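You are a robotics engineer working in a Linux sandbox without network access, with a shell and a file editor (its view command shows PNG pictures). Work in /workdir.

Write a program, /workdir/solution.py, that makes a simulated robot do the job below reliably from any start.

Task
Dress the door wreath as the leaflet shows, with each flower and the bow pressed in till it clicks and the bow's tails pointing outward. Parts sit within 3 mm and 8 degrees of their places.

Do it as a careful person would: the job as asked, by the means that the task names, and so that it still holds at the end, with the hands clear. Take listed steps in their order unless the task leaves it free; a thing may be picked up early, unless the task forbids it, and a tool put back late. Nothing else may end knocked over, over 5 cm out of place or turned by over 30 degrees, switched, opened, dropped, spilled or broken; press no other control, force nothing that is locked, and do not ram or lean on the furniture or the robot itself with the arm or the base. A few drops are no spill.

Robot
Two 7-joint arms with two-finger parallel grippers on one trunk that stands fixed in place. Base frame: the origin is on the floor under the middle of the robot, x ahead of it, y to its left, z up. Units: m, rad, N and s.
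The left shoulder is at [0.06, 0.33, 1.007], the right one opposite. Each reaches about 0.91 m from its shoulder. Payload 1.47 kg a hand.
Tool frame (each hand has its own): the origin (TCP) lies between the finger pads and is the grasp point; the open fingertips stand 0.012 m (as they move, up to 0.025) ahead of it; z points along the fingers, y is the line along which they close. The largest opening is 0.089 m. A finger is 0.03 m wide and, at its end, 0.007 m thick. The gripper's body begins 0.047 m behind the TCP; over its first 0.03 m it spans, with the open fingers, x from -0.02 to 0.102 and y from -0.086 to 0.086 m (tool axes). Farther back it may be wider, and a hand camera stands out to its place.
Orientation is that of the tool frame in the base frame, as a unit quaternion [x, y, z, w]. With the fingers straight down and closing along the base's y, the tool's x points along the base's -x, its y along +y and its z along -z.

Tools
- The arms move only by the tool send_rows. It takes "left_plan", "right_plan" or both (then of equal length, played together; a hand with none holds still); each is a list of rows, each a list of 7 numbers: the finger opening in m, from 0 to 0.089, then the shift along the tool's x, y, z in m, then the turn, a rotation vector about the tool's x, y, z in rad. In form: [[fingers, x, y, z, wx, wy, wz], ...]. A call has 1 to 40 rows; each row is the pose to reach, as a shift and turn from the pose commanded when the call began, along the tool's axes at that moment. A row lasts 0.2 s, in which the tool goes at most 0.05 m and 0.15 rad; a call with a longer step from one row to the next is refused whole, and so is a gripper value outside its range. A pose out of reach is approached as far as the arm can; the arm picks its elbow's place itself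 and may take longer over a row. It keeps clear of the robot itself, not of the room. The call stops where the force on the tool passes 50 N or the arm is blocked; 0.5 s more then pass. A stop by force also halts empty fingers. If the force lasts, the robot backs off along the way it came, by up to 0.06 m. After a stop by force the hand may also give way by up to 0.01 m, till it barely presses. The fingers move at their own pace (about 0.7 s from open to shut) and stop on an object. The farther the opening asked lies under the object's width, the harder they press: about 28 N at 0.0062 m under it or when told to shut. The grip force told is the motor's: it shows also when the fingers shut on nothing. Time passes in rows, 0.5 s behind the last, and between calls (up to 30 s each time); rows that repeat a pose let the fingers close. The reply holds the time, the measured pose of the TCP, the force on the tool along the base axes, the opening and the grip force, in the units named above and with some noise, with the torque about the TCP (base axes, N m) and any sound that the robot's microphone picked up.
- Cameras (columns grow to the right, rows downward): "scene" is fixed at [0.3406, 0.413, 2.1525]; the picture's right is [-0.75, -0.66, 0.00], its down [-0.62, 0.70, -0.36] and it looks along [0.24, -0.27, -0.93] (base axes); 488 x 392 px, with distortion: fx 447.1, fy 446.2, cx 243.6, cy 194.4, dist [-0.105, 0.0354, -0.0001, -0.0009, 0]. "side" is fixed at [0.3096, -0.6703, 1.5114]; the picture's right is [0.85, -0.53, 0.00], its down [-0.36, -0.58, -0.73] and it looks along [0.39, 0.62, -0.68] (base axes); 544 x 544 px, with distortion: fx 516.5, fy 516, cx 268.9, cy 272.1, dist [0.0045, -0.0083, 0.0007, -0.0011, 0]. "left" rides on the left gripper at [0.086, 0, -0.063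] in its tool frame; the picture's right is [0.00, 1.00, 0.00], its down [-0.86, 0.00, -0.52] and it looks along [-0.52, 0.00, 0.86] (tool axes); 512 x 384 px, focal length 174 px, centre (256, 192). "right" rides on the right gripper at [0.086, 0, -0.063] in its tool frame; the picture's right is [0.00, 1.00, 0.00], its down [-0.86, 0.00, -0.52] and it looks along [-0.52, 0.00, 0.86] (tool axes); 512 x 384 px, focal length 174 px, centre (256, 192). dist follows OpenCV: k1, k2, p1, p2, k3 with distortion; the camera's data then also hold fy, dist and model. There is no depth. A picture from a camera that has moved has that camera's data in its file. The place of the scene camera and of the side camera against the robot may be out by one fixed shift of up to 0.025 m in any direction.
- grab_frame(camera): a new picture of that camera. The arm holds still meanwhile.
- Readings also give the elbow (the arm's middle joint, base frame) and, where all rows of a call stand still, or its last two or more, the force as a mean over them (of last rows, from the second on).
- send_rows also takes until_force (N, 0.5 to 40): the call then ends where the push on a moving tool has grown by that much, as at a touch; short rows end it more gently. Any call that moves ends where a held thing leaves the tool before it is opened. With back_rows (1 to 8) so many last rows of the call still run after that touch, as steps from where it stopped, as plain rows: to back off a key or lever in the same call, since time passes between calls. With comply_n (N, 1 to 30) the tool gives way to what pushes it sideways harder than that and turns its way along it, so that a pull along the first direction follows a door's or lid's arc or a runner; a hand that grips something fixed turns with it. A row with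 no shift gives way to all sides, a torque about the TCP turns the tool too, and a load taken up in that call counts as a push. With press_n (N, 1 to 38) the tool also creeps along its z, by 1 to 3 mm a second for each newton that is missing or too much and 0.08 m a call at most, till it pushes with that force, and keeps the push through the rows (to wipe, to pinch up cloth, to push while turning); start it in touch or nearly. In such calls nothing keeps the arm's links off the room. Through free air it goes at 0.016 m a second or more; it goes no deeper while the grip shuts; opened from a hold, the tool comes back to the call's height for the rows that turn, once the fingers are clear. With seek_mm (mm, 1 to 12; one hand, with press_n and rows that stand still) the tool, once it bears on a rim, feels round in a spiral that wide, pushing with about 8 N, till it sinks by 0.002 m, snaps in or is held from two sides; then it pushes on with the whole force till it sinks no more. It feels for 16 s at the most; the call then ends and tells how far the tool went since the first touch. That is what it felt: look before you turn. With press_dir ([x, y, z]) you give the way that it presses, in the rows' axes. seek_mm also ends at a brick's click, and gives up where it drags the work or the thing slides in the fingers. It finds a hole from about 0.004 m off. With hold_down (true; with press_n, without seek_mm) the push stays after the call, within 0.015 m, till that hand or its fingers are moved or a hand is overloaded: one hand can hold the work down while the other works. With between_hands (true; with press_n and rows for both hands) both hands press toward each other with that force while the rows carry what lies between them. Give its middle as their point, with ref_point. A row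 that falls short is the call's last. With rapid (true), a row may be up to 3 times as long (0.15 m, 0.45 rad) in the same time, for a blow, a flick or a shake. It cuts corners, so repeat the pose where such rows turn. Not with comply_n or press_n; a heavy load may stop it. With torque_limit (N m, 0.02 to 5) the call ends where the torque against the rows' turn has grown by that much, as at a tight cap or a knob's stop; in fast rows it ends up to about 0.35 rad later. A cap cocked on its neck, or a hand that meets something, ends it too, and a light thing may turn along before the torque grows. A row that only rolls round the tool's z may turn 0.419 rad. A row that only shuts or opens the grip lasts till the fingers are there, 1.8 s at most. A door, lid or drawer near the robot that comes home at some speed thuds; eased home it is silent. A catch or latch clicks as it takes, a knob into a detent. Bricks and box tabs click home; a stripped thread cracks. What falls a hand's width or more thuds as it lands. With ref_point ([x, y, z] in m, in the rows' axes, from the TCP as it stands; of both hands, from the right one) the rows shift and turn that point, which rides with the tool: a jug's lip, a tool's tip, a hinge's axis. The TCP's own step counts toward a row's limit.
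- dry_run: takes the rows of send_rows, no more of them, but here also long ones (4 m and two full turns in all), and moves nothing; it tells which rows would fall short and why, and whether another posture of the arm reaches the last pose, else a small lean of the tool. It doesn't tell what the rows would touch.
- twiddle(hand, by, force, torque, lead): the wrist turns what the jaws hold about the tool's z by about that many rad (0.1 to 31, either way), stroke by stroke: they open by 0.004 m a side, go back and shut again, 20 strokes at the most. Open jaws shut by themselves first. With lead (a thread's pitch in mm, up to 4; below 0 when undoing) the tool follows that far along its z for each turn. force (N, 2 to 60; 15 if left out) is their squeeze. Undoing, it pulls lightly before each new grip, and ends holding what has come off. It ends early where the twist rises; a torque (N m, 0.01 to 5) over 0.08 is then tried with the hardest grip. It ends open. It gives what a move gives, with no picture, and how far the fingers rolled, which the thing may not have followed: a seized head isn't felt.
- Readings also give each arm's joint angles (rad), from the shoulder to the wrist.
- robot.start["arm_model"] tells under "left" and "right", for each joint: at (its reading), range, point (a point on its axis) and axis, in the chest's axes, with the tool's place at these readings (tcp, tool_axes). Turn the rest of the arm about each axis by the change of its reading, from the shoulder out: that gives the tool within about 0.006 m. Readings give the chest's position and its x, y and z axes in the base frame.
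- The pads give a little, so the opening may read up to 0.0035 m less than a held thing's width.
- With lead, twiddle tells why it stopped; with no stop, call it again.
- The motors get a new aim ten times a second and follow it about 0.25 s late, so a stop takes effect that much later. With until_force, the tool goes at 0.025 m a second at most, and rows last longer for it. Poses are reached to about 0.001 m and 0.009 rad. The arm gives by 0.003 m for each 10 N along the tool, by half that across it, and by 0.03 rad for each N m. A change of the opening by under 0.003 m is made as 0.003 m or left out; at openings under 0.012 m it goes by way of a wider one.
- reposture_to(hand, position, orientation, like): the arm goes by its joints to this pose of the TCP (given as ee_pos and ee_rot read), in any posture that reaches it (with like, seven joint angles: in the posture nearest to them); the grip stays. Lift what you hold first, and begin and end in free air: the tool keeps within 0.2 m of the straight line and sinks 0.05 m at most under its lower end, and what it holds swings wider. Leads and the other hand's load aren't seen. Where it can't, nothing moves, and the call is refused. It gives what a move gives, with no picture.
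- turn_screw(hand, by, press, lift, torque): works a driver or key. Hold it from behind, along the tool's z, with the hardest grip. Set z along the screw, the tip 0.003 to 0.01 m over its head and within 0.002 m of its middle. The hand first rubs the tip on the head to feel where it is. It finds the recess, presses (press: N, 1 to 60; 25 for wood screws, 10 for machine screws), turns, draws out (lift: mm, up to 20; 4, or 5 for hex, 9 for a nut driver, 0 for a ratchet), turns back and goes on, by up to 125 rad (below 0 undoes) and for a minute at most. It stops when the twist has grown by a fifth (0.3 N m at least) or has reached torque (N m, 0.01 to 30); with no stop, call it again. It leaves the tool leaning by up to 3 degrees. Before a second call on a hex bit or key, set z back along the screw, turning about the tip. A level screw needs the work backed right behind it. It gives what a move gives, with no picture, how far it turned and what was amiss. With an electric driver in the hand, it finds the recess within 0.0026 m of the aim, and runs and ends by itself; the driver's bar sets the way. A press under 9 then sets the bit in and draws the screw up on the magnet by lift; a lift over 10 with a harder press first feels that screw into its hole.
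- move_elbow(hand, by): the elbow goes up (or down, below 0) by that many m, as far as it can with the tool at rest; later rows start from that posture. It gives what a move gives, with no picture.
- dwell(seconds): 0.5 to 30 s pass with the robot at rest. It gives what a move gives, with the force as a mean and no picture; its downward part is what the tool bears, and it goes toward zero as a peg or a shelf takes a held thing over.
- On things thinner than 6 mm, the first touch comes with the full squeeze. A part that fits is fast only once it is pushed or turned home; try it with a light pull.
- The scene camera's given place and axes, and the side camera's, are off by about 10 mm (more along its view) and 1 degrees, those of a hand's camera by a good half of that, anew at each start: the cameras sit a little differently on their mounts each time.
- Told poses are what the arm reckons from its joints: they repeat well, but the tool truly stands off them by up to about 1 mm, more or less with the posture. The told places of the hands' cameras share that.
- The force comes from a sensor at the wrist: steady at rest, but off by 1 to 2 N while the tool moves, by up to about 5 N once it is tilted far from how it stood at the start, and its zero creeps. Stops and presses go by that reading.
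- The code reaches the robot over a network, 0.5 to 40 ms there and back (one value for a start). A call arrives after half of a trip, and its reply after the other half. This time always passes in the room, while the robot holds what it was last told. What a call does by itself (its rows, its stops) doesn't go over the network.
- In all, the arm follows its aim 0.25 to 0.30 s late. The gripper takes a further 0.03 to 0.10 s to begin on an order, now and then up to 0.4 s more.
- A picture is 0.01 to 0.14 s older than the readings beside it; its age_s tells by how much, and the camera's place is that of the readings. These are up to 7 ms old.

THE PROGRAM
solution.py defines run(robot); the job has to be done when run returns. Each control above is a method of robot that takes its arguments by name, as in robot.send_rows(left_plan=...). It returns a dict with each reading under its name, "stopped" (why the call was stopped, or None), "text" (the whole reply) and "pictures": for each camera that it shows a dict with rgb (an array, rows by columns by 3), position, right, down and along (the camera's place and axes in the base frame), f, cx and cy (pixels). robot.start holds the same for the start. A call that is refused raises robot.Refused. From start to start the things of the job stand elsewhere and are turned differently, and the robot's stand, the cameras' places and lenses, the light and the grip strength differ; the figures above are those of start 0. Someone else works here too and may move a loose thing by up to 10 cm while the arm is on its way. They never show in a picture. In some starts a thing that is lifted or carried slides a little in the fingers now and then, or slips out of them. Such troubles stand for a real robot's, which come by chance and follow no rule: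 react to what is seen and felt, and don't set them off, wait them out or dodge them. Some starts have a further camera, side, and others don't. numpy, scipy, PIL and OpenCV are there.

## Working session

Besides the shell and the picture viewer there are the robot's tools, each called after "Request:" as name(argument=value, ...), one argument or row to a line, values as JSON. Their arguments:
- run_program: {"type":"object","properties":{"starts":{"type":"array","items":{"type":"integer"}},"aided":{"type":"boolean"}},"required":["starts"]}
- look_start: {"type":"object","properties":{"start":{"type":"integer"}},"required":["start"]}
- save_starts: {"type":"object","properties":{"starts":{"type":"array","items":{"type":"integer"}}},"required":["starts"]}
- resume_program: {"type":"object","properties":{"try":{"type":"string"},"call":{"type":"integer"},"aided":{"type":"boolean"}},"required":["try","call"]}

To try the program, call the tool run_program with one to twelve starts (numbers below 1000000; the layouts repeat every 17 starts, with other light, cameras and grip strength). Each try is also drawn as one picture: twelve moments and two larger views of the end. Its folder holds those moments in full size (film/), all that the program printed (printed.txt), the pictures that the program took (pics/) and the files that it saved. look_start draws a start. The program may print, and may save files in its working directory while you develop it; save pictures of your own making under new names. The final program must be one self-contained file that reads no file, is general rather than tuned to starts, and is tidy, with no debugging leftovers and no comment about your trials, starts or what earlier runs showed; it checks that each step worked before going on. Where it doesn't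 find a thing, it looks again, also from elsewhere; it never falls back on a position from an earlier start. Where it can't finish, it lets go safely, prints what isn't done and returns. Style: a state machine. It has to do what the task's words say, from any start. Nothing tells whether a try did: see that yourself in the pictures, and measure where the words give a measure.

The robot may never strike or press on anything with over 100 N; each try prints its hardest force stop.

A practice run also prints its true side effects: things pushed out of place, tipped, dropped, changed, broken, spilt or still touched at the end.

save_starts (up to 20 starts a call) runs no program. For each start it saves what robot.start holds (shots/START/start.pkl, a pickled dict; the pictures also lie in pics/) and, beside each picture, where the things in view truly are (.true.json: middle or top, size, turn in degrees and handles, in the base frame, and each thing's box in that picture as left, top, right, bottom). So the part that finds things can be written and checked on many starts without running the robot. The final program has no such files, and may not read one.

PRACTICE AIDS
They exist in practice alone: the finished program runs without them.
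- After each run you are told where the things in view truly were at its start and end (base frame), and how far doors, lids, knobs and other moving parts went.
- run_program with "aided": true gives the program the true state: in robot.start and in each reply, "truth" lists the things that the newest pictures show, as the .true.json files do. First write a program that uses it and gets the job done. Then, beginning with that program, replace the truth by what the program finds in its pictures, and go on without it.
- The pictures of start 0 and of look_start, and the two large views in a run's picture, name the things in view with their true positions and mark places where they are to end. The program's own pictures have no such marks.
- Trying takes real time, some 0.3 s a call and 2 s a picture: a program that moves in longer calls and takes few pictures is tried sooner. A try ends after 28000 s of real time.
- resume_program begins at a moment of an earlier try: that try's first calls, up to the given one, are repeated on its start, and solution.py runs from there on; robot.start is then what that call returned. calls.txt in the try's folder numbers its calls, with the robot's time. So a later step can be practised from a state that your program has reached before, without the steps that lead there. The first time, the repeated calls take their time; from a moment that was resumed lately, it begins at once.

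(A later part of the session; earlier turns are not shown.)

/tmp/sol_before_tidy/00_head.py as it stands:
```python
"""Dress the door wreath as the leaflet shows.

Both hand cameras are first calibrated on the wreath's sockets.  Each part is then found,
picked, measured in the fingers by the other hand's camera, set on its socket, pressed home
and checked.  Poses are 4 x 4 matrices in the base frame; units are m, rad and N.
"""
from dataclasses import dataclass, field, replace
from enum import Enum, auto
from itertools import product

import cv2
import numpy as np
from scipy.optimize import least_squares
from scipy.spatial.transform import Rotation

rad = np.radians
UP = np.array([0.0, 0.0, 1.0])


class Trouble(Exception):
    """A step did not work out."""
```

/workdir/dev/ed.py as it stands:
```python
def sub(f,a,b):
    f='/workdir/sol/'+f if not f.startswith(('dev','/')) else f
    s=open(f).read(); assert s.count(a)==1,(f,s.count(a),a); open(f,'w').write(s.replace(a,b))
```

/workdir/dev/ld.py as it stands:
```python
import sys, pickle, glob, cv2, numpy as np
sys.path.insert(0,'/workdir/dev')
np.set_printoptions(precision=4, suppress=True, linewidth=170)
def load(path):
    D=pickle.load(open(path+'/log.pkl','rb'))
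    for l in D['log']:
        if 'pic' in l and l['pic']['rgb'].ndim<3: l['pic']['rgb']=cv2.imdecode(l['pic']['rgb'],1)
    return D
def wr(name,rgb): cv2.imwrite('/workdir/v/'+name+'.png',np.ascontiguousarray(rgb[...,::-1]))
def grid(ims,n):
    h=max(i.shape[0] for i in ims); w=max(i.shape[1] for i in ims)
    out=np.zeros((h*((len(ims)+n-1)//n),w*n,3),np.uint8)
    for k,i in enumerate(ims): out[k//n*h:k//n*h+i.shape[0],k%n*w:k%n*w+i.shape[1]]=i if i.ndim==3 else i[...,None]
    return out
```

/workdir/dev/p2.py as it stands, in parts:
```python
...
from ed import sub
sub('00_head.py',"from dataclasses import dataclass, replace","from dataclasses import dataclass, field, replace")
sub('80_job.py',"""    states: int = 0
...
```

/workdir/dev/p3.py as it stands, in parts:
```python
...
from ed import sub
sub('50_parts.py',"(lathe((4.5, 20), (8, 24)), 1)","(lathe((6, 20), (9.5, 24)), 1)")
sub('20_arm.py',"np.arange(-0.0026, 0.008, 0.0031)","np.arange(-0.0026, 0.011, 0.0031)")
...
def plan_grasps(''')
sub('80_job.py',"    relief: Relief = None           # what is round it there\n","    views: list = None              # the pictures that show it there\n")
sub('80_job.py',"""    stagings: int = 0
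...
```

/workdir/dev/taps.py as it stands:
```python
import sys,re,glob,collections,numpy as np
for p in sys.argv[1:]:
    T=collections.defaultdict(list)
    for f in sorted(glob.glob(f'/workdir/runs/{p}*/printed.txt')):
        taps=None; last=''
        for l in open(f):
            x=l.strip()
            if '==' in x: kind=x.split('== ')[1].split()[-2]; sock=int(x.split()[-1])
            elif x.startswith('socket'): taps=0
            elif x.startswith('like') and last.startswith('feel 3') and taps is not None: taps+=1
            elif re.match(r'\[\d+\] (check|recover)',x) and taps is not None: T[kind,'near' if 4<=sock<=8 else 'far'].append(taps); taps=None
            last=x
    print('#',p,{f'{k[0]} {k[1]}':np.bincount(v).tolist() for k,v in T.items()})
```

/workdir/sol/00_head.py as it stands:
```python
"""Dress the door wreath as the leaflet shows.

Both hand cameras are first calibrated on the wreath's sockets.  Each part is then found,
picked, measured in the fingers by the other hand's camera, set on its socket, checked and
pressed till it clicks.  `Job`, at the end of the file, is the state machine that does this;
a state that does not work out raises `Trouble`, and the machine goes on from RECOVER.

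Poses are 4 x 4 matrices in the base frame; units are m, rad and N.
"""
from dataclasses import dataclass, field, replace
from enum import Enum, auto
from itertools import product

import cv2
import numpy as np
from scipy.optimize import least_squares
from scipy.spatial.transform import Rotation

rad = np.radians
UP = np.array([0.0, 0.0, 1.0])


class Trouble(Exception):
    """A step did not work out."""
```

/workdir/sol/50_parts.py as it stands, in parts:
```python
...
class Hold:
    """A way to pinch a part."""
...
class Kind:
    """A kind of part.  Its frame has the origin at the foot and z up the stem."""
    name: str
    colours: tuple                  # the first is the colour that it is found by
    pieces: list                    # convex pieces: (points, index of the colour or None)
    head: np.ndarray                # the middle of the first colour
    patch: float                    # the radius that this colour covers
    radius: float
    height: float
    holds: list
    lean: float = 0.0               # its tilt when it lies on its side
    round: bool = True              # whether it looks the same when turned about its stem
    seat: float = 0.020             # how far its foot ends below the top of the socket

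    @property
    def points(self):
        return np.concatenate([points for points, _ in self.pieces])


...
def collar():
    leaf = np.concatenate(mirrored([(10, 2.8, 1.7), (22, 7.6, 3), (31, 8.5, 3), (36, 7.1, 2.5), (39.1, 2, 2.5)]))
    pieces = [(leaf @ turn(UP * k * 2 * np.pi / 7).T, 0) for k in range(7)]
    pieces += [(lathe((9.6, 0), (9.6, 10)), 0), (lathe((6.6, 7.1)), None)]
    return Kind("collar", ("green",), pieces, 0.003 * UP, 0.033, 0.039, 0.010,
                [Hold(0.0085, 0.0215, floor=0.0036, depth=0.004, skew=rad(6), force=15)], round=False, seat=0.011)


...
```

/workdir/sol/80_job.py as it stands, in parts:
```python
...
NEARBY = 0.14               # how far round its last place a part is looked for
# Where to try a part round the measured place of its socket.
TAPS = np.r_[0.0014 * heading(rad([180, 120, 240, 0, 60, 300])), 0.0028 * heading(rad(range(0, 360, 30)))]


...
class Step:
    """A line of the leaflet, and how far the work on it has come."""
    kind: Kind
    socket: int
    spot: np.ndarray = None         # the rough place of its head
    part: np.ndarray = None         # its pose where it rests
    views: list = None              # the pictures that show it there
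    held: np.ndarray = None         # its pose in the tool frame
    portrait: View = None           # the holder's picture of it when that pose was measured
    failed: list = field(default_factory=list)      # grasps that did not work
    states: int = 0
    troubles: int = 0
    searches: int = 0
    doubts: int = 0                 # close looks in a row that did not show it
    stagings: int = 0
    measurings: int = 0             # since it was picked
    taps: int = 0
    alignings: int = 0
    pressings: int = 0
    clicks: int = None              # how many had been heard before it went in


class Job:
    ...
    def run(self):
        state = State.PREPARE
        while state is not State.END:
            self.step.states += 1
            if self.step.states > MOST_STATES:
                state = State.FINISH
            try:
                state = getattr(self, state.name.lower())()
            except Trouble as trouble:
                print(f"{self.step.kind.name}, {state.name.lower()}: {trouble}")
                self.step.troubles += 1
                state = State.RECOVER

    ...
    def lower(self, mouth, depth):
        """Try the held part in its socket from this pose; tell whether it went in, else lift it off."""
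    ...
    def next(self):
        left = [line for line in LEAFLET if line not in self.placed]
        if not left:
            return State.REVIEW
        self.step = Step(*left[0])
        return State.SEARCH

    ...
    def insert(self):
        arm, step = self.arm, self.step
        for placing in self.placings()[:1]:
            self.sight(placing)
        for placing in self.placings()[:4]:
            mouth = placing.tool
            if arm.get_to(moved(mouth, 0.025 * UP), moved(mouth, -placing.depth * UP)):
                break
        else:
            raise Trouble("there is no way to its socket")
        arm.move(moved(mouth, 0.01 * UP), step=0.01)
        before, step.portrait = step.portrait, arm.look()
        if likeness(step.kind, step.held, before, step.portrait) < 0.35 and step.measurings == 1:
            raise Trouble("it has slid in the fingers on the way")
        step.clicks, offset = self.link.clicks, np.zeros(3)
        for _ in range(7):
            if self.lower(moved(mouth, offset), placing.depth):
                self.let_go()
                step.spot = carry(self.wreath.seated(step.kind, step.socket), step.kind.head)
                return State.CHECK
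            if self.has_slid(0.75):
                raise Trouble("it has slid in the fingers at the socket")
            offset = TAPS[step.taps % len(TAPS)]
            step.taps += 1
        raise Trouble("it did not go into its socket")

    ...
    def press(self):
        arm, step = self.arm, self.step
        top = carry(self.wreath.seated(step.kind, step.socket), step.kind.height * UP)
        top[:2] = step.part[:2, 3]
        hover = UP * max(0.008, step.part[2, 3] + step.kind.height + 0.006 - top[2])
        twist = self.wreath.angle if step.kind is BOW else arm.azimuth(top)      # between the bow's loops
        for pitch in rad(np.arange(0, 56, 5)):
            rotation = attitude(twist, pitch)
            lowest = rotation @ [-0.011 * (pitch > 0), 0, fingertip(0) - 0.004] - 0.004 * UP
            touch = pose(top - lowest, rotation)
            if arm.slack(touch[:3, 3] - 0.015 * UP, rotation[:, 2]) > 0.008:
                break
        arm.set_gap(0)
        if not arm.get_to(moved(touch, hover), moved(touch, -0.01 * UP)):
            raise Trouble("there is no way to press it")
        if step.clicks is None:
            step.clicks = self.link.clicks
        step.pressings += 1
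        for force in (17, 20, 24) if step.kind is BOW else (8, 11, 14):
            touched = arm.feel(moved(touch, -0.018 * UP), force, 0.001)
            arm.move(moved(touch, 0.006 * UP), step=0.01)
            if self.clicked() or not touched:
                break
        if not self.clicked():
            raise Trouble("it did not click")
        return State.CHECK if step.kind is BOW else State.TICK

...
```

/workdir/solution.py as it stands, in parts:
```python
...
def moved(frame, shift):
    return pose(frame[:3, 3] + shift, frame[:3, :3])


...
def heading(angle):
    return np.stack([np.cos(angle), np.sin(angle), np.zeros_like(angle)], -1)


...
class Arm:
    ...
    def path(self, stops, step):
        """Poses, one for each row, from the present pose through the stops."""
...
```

```bash
cd /workdir && awk '/== collar 4/{p=1} /== collar 11/{p=0} p' runs/030_start63/printed.txt | cut -c1-170 | head -120
```

```text
[220] == collar 4
  [220] inspect l
   fit #41 q0.86 at [0.875 0.228 0.745] tilt 0 | err [ 1.  -1.  -0.1] true tilt 0
  [228] pick l
   feel 2.0 False [-7 30  0] left [-0.3 -0.6  0.2] dF [0.1 0.1 0.3] 
   grip True w0.0215 asked 0.0179 gap 0.0209 f 16.9
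  [242] measure l
   held #45 q[0.8, 0.57, 0.77] foot moved [-0.1  1.7 -1. ] turned [ 0. -1.  0.] at [0.563 0.088 0.89 ] tilt 11 | err [ 0.9 -0.  -0. ] true tilt 10
   reposture right True [ 0.45 -0.4   0.98] [ 0 20  0] [-0.7  0.6  0.9  2.1 -1.8 -0.5  0.8]
  [261] insert l
   socket [0.612  0.0985 0.7712] moved [0.3 0.4 0. ] [ 0.6802 -0.0004  0.7672] -0.001
   like 0.53
   feel 3.0 True [-22  31  -1] left [ 0.  -0.5  4.1] dF [-0.7 -0.3  0.3] 
   like 0.92
   feel 3.0 True [-22  31  -1] left [ 0.2 -0.1  4.1] dF [ 0.7 -0.8  0.9] 
   like 0.91
   feel 3.0 True [-22  31  -1] left [-0.6 -0.3  4.1] dF [ 0.  -0.3  1.1] 
   like 0.87
   feel 3.0 True [-22  31  -1] left [ 0.5 -0.1  4.5] dF [0.4 0.1 0.6] 
   like 0.86
   feel 3.0 True [-22  31  -1] left [-0.7 -0.3  4.3] dF [-0.2 -0.3  0.9] 
   like 0.86
   feel 3.0 True [-22  31  -1] left [-0.9 -0.6  4. ] dF [ 0.  -0.7  0.7] 
   like 0.90
   feel 3.0 True [-22  31  -1] left [-0.4  0.4  3.7] dF [-0.3  0.   0.2] 
   like 0.86
collar, insert: it did not go into its socket
  [322] recover l
  [324] measure l
   held #57 q[0.8, 0.5, 0.72] foot moved [-0.2 -0.  -0.1] turned [-0. -0. -0.] at [0.561 0.09  0.887] tilt 11 | err [ 1.3 -0.6  0.1] true tilt 10
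  [343] insert l
   socket [0.6124 0.0999 0.7712] moved [0.4 1.3 0. ] [0.6797 0.0003 0.7672] -0.01
   like 0.53
   feel 3.0 True [-22  31   0] left [-0.1  0.6  5.1] dF [0.2 0.1 0.6] 
   like 0.91
   feel 3.0 True [-22  31   0] left [ 0.4 -0.1  4.8] dF [ 0.1 -0.2  1.4] 
   like 0.86
   feel 3.0 True [-22  31   0] left [0.1 0.5 4.9] dF [ 0.2 -0.1  1.3] 
   like 0.90
   feel 3.0 True [-22  31   0] left [ 0.1 -0.3  4.9] dF [0.5 0.2 0.9] 
   like 0.87
   feel 3.0 True [-22  31   0] left [-0.4 -0.   5.1] dF [-0.6 -0.2  1.3] 
   like 0.88
   feel 3.0 True [-22  31   0] left [-0.2 -0.   4.7] dF [0.  0.3 1.5] 
   like 0.88
   feel 3.0 True [-22  31   0] left [ 0.8 -0.5  4.2] dF [0.9 0.1 1.1] 
   like 0.86
collar, insert: it did not go into its socket
  [399] recover l
  [401] measure l
   STOP [412] stopped in row 15 (left hand): the held thing left the tool; the commanded pose is now the measured one
collar, measure: stopped in row 15 (left hand): the held thing left the tool; the commanded pose is now the measured one
  [412] recover l
  [417] inspect l
   fit #71 q0.77 at [0.547 0.096 0.757] tilt 21 | err [ 0.6 -0.5  0.5] true tilt 21
  [425] pick l
   feel 2.0 False [-32  20  -5] left [ 0.3 -0.6  0. ] dF [0.4 0.2 0.3] 
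   grip True w0.0215 asked 0.0179 gap 0.0199 f 18.0
  [440] measure l
   held #75 q[0.83, 0.66, 0.75] foot moved [-1.   0.7 -0.3] turned [-1. -2. -0.] at [0.56  0.089 0.888] tilt 2 | err [0.3 0.1 0.3] true tilt 1
   reposture right True [ 0.45 -0.4   0.98] [ 0 20  0] [-1.   1.1  1.4  2.3 -1.3  0.1 -0.1]
  [459] insert l
   socket [0.6127 0.0999 0.7712] moved [0.2 0.1 0. ] [0.6797 0.0003 0.7672] -0.012
   like 0.48
   feel 3.0 True [-21   0   0] left [-0.4  0.5  4.5] dF [ 0.1 -0.1  0.3] 
   like 0.95
   feel 3.0 True [-21   0   0] left [0.4 0.3 4.2] dF [0.  0.  0.6] 
   like 0.95
   feel 3.0 True [-21   0   0] left [ 0.1 -0.3  5.1] dF [0.  0.1 0.5] 
   like 0.92
   feel 3.0 True [-21   0   0] left [-0.2 -0.1  4.8] dF [ 0.6 -0.2  0.7] 
   like 0.91
   feel 3.0 True [-21   0   0] left [-0.4  0.4  4.7] dF [-0.2  0.3  1. ] 
   like 0.91
   feel 3.0 False [-21   0   0] left [ 0.4 -0.2 -0.8] dF [ 0.6 -0.3  0.7] 
   feel 3.0 False [-21   0   0] left [-0.2 -0.5  1.3] dF [ 1.1 -0.7  0.2] 
  [511] check l
   fit #85 q0.79 at [0.612 0.099 0.768] tilt 0 | err [ 0.2 -0.9  1.8] true tilt 0
```

```bash
cd /workdir && awk '/== collar 11/{p=1} /== collar 8/{p=0} p' runs/030_start68/printed.txt | cut -c1-170 | head -70; python dev/taps.py 028
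```

```text
[287] == collar 11
  [287] inspect l
   fit #52 q0.85 at [ 0.745 -0.265  0.745] tilt 0 | err [-0.2 -0.3 -0.1] true tilt 0
  [300] pick r
   feel 2.0 False [ 5 20  0] left [ 0.6  0.2 -0.2] dF [ 0.2 -0.1  0.3] 
   grip True w0.0215 asked 0.0179 gap 0.0199 f 17.8
  [314] measure r
   held #56 q[0.81, 0.81, 0.83] foot moved [-2.4  0.2  1.5] turned [-1. -0. -0.] at [ 0.56  -0.088  0.885] tilt 1 | err [-0.2  0.8  0.1] true tilt 0
  [332] insert r
   socket [ 0.7697 -0.0297  0.771 ] moved [0.3 0.7 0. ] [0.6796 0.0496 0.767 ] 0.003
   like 0.53
   feel 3.0 True [19 20  1] left [ 0.4 -0.6  3.7] dF [0.  0.2 0.5] 
   like 0.85
   feel 3.0 True [19 20  1] left [ 0.5 -0.3  4.4] dF [ 0.9 -0.4  0.8] 
   like 0.91
   feel 3.0 True [19 20  1] left [ 0.1 -0.8  3.8] dF [ 0.3 -0.4  0.5] 
   like 0.90
   feel 3.0 True [19 20  1] left [ 0.1 -0.5  3.6] dF [0.2 0.2 0.2] 
   like 0.88
   feel 3.0 True [19 20  1] left [-0.5  0.1  5. ] dF [-0.1  0.2  1.1] 
   like 0.81
   feel 3.0 True [19 20  1] left [-0.2  0.1  5.1] dF [-0.2  0.4  0.8] 
   like 0.80
   feel 3.0 True [19 20  1] left [-0.6 -0.1  4.1] dF [-0.3 -0.4  0.9] 
   like 0.86
collar, insert: it did not go into its socket
  [391] recover r
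  [392] measure r
   held #68 q[0.82, 0.79, 0.84] foot moved [-0.3 -0.1 -0.2] turned [-0. -1. -0.] at [ 0.56  -0.089  0.889] tilt 2 | err [0.3 0.  0.8] true tilt 1
  [411] insert r
   socket [ 0.7693 -0.0306  0.771 ] moved [-0.4 -1.   0. ] [0.6798 0.0494 0.767 ] -0.005
   like 0.54
   feel 3.0 False [19 22  1] left [ 0.5  0.1 -1.1] dF [ 0.2 -0.1  0. ] 
   feel 3.0 False [19 22  1] left [ 0.4 -0.2  0.6] dF [-0.5  0.   0.1] 
  [429] check r
   fit #73 q0.78 at [ 0.769 -0.031  0.767] tilt 0 | err [-0.9  0.1  1.5] true tilt 0
# 028 {'collar far': [18, 0, 0, 1, 0, 1], 'collar near': [14, 1, 0, 2, 2, 2], 'gerbera far': [18, 1, 0, 0, 1], 'gerbera near': [17, 2, 1], 'rose far': [22], 'rose near': [19, 0, 0, 0, 0, 1], 'daisy far': [36, 1, 1, 1, 1], 'bow near': [12]}
```

```bash
cd /workdir && cat dev/off.py | head -50; cat dev/stats.py | head -40; cat dev/ed.py
```

```text
import sys; sys.path[:0]=['/workdir','/workdir/dev']
from ld import *
import types, glob
s=types.ModuleType('s'); sys.modules['s']=s
exec(compile(''.join(open(f).read() for f in sorted(glob.glob('/workdir/sol/*.py'))),'sol','exec'),s.__dict__)
RUNS=['runs/010_start19']+[f'runs/011_start{n}' for n in (18,20,21,23,24,25,27,31)]
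MODEL={h:{k:np.array(v) for k,v in m.items()} for h,m in pickle.load(open('/workdir/shots/0/start.pkl','rb'))['arm_model'].items() if h in ('left','right')}
class FakeArm(s.Arm):
    def __init__(a,side):
        a.side=side; a.sign=1 if side=='left' else -1; a.shoulder=np.array([0.06,0.33*a.sign,1.007]); a.mount=s.CAMERA_MOUNT; a._g=0.089; a.told_offset=np.zeros(3); a.asked_gap=0.089; a.joint_errors=np.zeros(7); a._j=np.zeros(7); a.model=MODEL[side]
    joints=property(lambda a:a._j)
    def read(a,n): return a._ee
    gap=property(lambda a:a._g)
def views(D):
    arms={h:FakeArm(h) for h in ('left','right')}
    for l in D['log']:
        if 'pic' in l:
            a=arms[l['side']]; a._g=l['gap']; a._ee=l['ee']; a._j=l.get('joints',np.zeros(7)); l['view']=s.View(l['pic'],a)
    return arms
def u8(x): return np.clip(x*210,0,255).astype(np.uint8)
def kind_of(name):
    for k,n in [(s.COLLAR,'collar'),(s.DAISY,'daisy'),(s.BOW,'bow'),(s.YELLOW,'yellow'),(s.RED,'red'),(s.PINK,'pink'),(s.PURPLE,'purple')]:
        if n in name: return k
def calibrated(r):
    C=pickle.load(open('/workdir/dev/cal.pkl','rb')); D=load(r); arms=views(D); D['w']={}
    for h,a in arms.items(): a.mount,a.told_offset,c,an,ra=C[r,h]; D['w'][h]=s.Wreath(c,an,ra)
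    D['arms']=arms; return D
def groups(D):
    G={}
    for l in D['log']:
        if l['tag'][0]=='part': G.setdefault((l['tag'][1],tuple(l['tag'][2]),l['tag'][3],l['tag'][4]),[]).append(l['view'])
    return G
def overlay(w,part,z=2):
    im=cv2.resize(u8(w.rgb*(0.6+0.4*w.weight)),None,fx=z,fy=z,interpolation=cv2.INTER_CUBIC); d=w.draw(part)
    for c in range(d.shape[2]):
        m=(cv2.resize(d[...,c],None,fx=z,fy=z)>0.5).astype(np.uint8); cv2.drawContours(im,cv2.findContours(m,cv2.RETR_LIST,cv2.CHAIN_APPROX_NONE)[0],-1,[(0,255,255),(255,0,255),(255,255,0)][c],1)
    return im
def loadrun(r):
    D=load(r if r.startswith('runs') else glob.glob(f'/workdir/runs/{r}*')[0]); arms=views(D); D['w']={}
    for h,(m,o,c,an,ra) in D['cal'].items(): a=arms[h]; a.mount,a.told_offset=m,o; D['w'][h]=s.Wreath(c,an,ra)
    for h,e in D.get('jerr',{}).items(): arms[h].joint_errors=e; arms[h].model=D['model'][h]
    D['arms']=arms; D['V']=[l['view'] for l in D['log']]; return D
def kindn(n): return [k for k in s.KINDS if k.name==n][0]
def shots_of(D,f): own=D['V'][f['own']]; return [(own,own.tool)]+[(D['V'][n],T) for n,T in f['others']]
def heldfit(D,f,part=None):
    k=kindn(f['kind']); shots=shots_of(D,f); fr=[s.on_fingers(v,T,f['gap'],k) for v,T in shots]
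    P=np.linalg.inv(fr[0])@shots[0][1]@(f['part'] if part is None else part); head=s.carry(P,k.head)
    return s.Fit([s.Window(v,k,head,T,stem_only=k is not s.COLLAR and n>0,beside=[(kindn(a),p) for a,p in f.get('beside',[])]) for n,((v,_),T) in enumerate(zip(shots,fr))],P)
def restfit(D,f):
    k=kindn(f['kind']); head=s.carry(f['part'],k.head)
import sys,re,glob,collections,numpy as np
for p in sys.argv[1:]:
    H=collections.defaultdict(list); T=collections.defaultdict(list); S=collections.defaultdict(list); TR=collections.Counter()
    for f in sorted(glob.glob(f'/workdir/runs/{p}*/printed.txt')):
        kind=None; taps=None
        for l in open(f):
            x=l.strip()
            if '==' in x: kind=x.split('== ')[1].split()[-2]; sock=int(x.split()[-1])
            elif x.startswith('held'):
                q=eval(re.search(r'q(\[.*?\])',x)[1]); m=re.search(r'err \[(.*?)\] true tilt (\d+)',x); tl=int(re.search(r'\] tilt (\d+)',x)[1])
                H[kind].append(q+([float(v) for v in m[1].split()]+[tl-int(m[2])] if m else [np.nan]*4))
            elif x.startswith('socket'): taps=0; S['near' if 4<=sock<=8 else 'far'].append([float(v) for v in re.search(r'moved \[(.*?)\]',x)[1].split()][:2])
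            elif x.startswith('feel 3.0 True') and taps is not None: taps+=1
            elif re.match(r'\[\d+\] (check|recover)',x) and taps is not None: T[kind].append(taps); taps=None
            elif x and not l.startswith((' ','[','.','real','The')) and 'DROP' not in x: TR[re.sub(r'(left|right) ','',x.split(', ',1)[-1])[:60]]+=1
    print('#',p)
    for k,v in H.items():
        v=np.array(v); t=np.array(T[k]); print(f"{k:8}",len(v),'q',v[:,:3].mean(0).round(2),'min',v[:,:3].min(0),'sd',np.nanstd(v[:,3:],0).round(1),'taps',np.bincount(t).tolist())
    print({k:np.std(v,0).round(2).tolist() for k,v in S.items()}); print(dict(TR))
def sub(f,a,b):
    f='/workdir/sol/'+f if not f.startswith(('dev','/')) else f
    s=open(f).read(); assert s.count(a)==1,(f,s.count(a),a); open(f,'w').write(s.replace(a,b))
```

```bash
cd /workdir && cat > dev/collar_bias.py <<'E'
import pickle,glob,numpy as np,sys
np.set_printoptions(precision=1,suppress=True,linewidth=200)
rows=[]
for d in sorted(glob.glob('/workdir/runs/030_*')):
    f=glob.glob(d+'/**/log.pkl',recursive=True)[0]; L=pickle.load(open(f,'rb'))['log']
    for sock in (1,4,11,8):
        ls=[l for l in L if l['kind']=='collar' and l['socket']==sock]
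        ins=[l for l in ls if l['tag']=='insert']; chk=[l for l in ls if l['tag']=='check']
        if not chk: continue
        # portrait = lowest early look
        def col(l,near):
            T=[t for t in l['truth'] or [] if 'collar' in t['name']]
            return min(T,key=lambda t:np.linalg.norm(np.array(t['centre'])-near)) if T else None
        tip=lambda l:(l['tool']@[0,0,0.022,1])[:3]
        p=next((l for l in ins if tip(l)[2]<0.80),None)
        a=col(p,tip(p)); b=col(chk[-1],np.array(a['centre']))
        off=(np.array(a['centre'])-b['centre'])*1000
        loc=p['tool'][:3,:3].T@np.r_[off[:2],0]
        rows.append((sock,off[0],off[1],a['tilt'],len(ins)-2))
        print(d[-2:],sock,p['side'],off,'tilt',a['tilt'],'taps',len(ins)-2, a['centre'],b['centre'])
R=np.array(rows)
for s in (1,4,11,8): print(s,R[R[:,0]==s,1:].mean(0),R[R[:,0]==s,1:].std(0))
E
python dev/collar_bias.py
```

```text
59 1 left [ 0.  0. 19.] tilt 1 taps 0 [0.77, 0.03, 0.785] [0.77, 0.03, 0.766]
59 4 left [-1.  1. 18.] tilt 1 taps 1 [0.61, 0.05, 0.784] [0.611, 0.049, 0.766]
59 11 right [ 0.  0. 19.] tilt 0 taps 0 [0.77, -0.129, 0.785] [0.77, -0.129, 0.766]
59 8 right [ 1.  0. 20.] tilt 0 taps 0 [0.613, -0.148, 0.786] [0.612, -0.148, 0.766]
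60 1 left [ 1.  0. 19.] tilt 1 taps 0 [0.77, 0.079, 0.785] [0.769, 0.079, 0.766]
60 4 left [ 1.  0. 19.] tilt 1 taps 1 [0.612, 0.099, 0.785] [0.611, 0.099, 0.766]
60 11 right [-1.  0. 19.] tilt 0 taps 0 [0.769, -0.08, 0.785] [0.77, -0.08, 0.766]
60 8 right [ 0.  0. 19.] tilt 1 taps 0 [0.611, -0.099, 0.785] [0.611, -0.099, 0.766]
61 1 left [ 0. -1. 19.] tilt 0 taps 0 [0.769, 0.129, 0.785] [0.769, 0.13, 0.766]
61 4 left [ 1.  0. 20.] tilt 2 taps 0 [0.612, 0.149, 0.786] [0.611, 0.149, 0.766]
61 11 right [ 0. -1. 20.] tilt 0 taps 0 [0.769, -0.029, 0.786] [0.769, -0.028, 0.766]
61 8 right [ 0.  1. 20.] tilt 0 taps 0 [0.611, -0.048, 0.786] [0.611, -0.049, 0.766]
62 1 left [ 0.  1. 20.] tilt 1 taps 0 [0.77, 0.13, 0.786] [0.77, 0.129, 0.766]
62 4 left [ 0.  1. 19.] tilt 0 taps 0 [0.612, 0.149, 0.785] [0.612, 0.148, 0.766]
62 11 right [ 0.  0. 20.] tilt 1 taps 0 [0.77, -0.03, 0.786] [0.77, -0.03, 0.766]
62 8 right [ 0.  0. 20.] tilt 0 taps 0 [0.612, -0.049, 0.786] [0.612, -0.049, 0.766]
63 1 left [ 0.  0. 20.] tilt 0 taps 0 [0.769, 0.08, 0.786] [0.769, 0.08, 0.766]
63 4 left [ 0.  0. 19.] tilt 1 taps 23 [0.612, 0.1, 0.785] [0.612, 0.1, 0.766]
63 11 right [ 0.  1. 19.] tilt 0 taps 0 [0.77, -0.078, 0.785] [0.77, -0.079, 0.766]
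63 8 right [ 1.  1. 19.] tilt 0 taps 0 [0.613, -0.097, 0.785] [0.612, -0.098, 0.766]
64 1 left [ 0.  0. 21.] tilt 0 taps 0 [0.77, 0.03, 0.787] [0.77, 0.03, 0.766]
64 4 left [ 0. -1. 19.] tilt 1 taps 0 [0.612, 0.048, 0.785] [0.612, 0.049, 0.766]
64 11 right [ 0.  0. 19.] tilt 1 taps 0 [0.77, -0.13, 0.785] [0.77, -0.13, 0.766]
64 8 right [ 0.  0. 21.] tilt 0 taps 0 [0.612, -0.149, 0.787] [0.612, -0.149, 0.766]
65 1 left [ 0.  0. 20.] tilt 0 taps 0 [0.77, 0.029, 0.786] [0.77, 0.029, 0.766]
65 4 left [ 0.  0. 19.] tilt 0 taps 0 [0.612, 0.048, 0.785] [0.612, 0.048, 0.766]
65 11 right [ 1.  1. 20.] tilt 2 taps 0 [0.771, -0.129, 0.786] [0.77, -0.13, 0.766]
65 8 right [ 0. -1. 19.] tilt 0 taps 0 [0.612, -0.149, 0.785] [0.612, -0.148, 0.766]
66 1 left [ 0. -1. 20.] tilt 1 taps 0 [0.77, 0.079, 0.786] [0.77, 0.08, 0.766]
66 4 left [ 0. -1. 20.] tilt 1 taps 0 [0.612, 0.098, 0.786] [0.612, 0.099, 0.766]
66 11 right [ 1.  0. 20.] tilt 0 taps 0 [0.771, -0.08, 0.786] [0.77, -0.08, 0.766]
66 8 right [ 0.  0. 19.] tilt 1 taps 0 [0.612, -0.099, 0.785] [0.612, -0.099, 0.766]
67 1 left [ 1.  0. 19.] tilt 0 taps 0 [0.771, 0.13, 0.785] [0.77, 0.13, 0.766]
67 4 left [ 1.  0. 21.] tilt 1 taps 0 [0.613, 0.15, 0.787] [0.612, 0.15, 0.766]
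67 11 right [ 0. -1. 19.] tilt 1 taps 0 [0.77, -0.029, 0.785] [0.77, -0.028, 0.766]
67 8 right [ 0.  0. 20.] tilt 0 taps 0 [0.612, -0.047, 0.786] [0.612, -0.047, 0.766]
68 1 left [ 0. -1. 19.] tilt 0 taps 0 [0.77, 0.129, 0.785] [0.77, 0.13, 0.766]
68 4 left [ 0.  2. 20.] tilt 1 taps 0 [0.612, 0.15, 0.786] [0.612, 0.148, 0.766]
68 11 right [ 0.  2. 19.] tilt 1 taps 9 [0.77, -0.029, 0.785] [0.77, -0.031, 0.766]
68 8 right [ 0.  0. 20.] tilt 1 taps 0 [0.611, -0.049, 0.786] [0.611, -0.049, 0.766]
69 1 left [ 0.  0. 18.] tilt 1 taps 0 [0.77, 0.229, 0.784] [0.77, 0.229, 0.766]
69 4 left [ 0. -1. 19.] tilt 1 taps 0 [0.613, 0.249, 0.785] [0.613, 0.25, 0.766]
69 11 right [ 0.  0. 20.] tilt 1 taps 0 [0.77, 0.07, 0.786] [0.77, 0.07, 0.766]
69 8 right [ 2.  1. 20.] tilt 0 taps 1 [0.613, 0.052, 0.786] [0.611, 0.051, 0.766]
70 1 left [ 1.  0. 19.] tilt 0 taps 0 [0.771, 0.029, 0.785] [0.77, 0.029, 0.766]
70 4 left [ 0.  0. 20.] tilt 1 taps 0 [0.612, 0.049, 0.786] [0.612, 0.049, 0.766]
70 11 right [ 0.  0. 19.] tilt 1 taps 0 [0.769, -0.13, 0.785] [0.769, -0.13, 0.766]
70 8 right [ 0.  0. 20.] tilt 1 taps 0 [0.611, -0.148, 0.786] [0.611, -0.148, 0.766]
1 [ 0.3 -0.2  0.4  0. ] [0.4 0.6 0.5 0. ]
4 [0.2 0.1 0.9 2.1] [0.6 0.9 0.5 6.3]
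11 [0.1 0.2 0.7 0.8] [0.5 0.8 0.6 2.5]
8 [0.3 0.2 0.3 0.1] [0.6 0.6 0.5 0.3]
```

```bash
cd /workdir && cp -r sol sol_ctx8 && python - <<'E'
import sys; sys.path.insert(0,'dev')
from ed import sub
sub('00_head.py','from itertools import product','from itertools import chain, cycle, islice, product')
sub('50_parts.py','''    seat: float = 0.020             # how far its foot ends below the top of the socket
''','''    seat: float = 0.020             # how far its foot ends below the top of the socket
    play: float = 0.0014            # how far off the socket's middle it still goes in
''')
sub('50_parts.py','''    return Kind("collar", ("green",), pieces, 0.003 * UP, 0.033, 0.039, 0.010,
                [Hold(0.0085, 0.0215, floor=0.0036, depth=0.004, skew=rad(6), force=15)], round=False, seat=0.011)
''','''    holds = [Hold(0.0085, 0.0215, floor=0.0036, depth=0.004, skew=rad(6), force=15)]
    return Kind("collar", ("green",), pieces, 0.003 * UP, 0.033, 0.039, 0.010, holds,
                round=False, seat=0.011, play=0.0009)
''')
sub('80_job.py','''# Where to try a part round the measured place of its socket.
TAPS = np.r_[0.0014 * heading(rad([180, 120, 240, 0, 60, 300])), 0.0028 * heading(rad(range(0, 360, 30)))]
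''','''# Where to try a part round the measured place of its socket: rings of six, in steps of the part's play.
TAPS = [radius * heading(rad(first + angle)) for radius, first in ((1, 0), (1.75, 30), (2, 0))
        for angle in (180, 120, 240, 0, 60, 300)]
''')
sub('80_job.py','''    taps: int = 0
''','')
sub('80_job.py','''    failed: list = field(default_factory=list)      # grasps that did not work
''','''    failed: list = field(default_factory=list)      # grasps that did not work
    taps: cycle = field(default_factory=lambda: cycle(TAPS))
''')
sub('80_job.py','''        step.clicks, offset = self.link.clicks, np.zeros(3)
        for _ in range(7):
            if self.lower(moved(mouth, offset), placing.depth):
''','''        step.clicks = self.link.clicks
        for tap in chain([np.zeros(3)], islice(step.taps, 6)):
            if self.lower(moved(mouth, step.kind.play * tap), placing.depth):
''')
sub('80_job.py','''            offset = TAPS[step.taps % len(TAPS)]
            step.taps += 1
''','')
sub('80_job.py','''            except Trouble as trouble:
                print(f"{self.step.kind.name}, {state.name.lower()}: {trouble}")''','''            except (Trouble, ValueError, cv2.error) as trouble:         # the last two: a fit that breaks down
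                print(f"{self.step.kind.name}, {state.name.lower()}: {trouble}")''')
E
cat sol/*.py > solution.py && python -m pyflakes solution.py; python -c "
import solution as s, numpy as np
print(np.round(s.TAPS,2)[:8]); st=s.Step(s.COLLAR,1); print(list(s.islice(st.taps,2)))"; awk 'length>120' solution.py; tail -5 solution.py
```

```text
[[-1.    0.    0.  ]
 [-0.5   0.87  0.  ]
 [-0.5  -0.87  0.  ]
 [ 1.    0.    0.  ]
 [ 0.5   0.87  0.  ]
 [ 0.5  -0.87  0.  ]
 [-1.52 -0.88  0.  ]
 [-1.52  0.87  0.  ]]
[array([-1.0000000e+00,  1.2246468e-16,  0.0000000e+00]), array([-0.5      ,  0.8660254,  0.       ])]
        return State.END


def run(robot):
    Job(robot).run()
python3.13: No module named pyflakes
```

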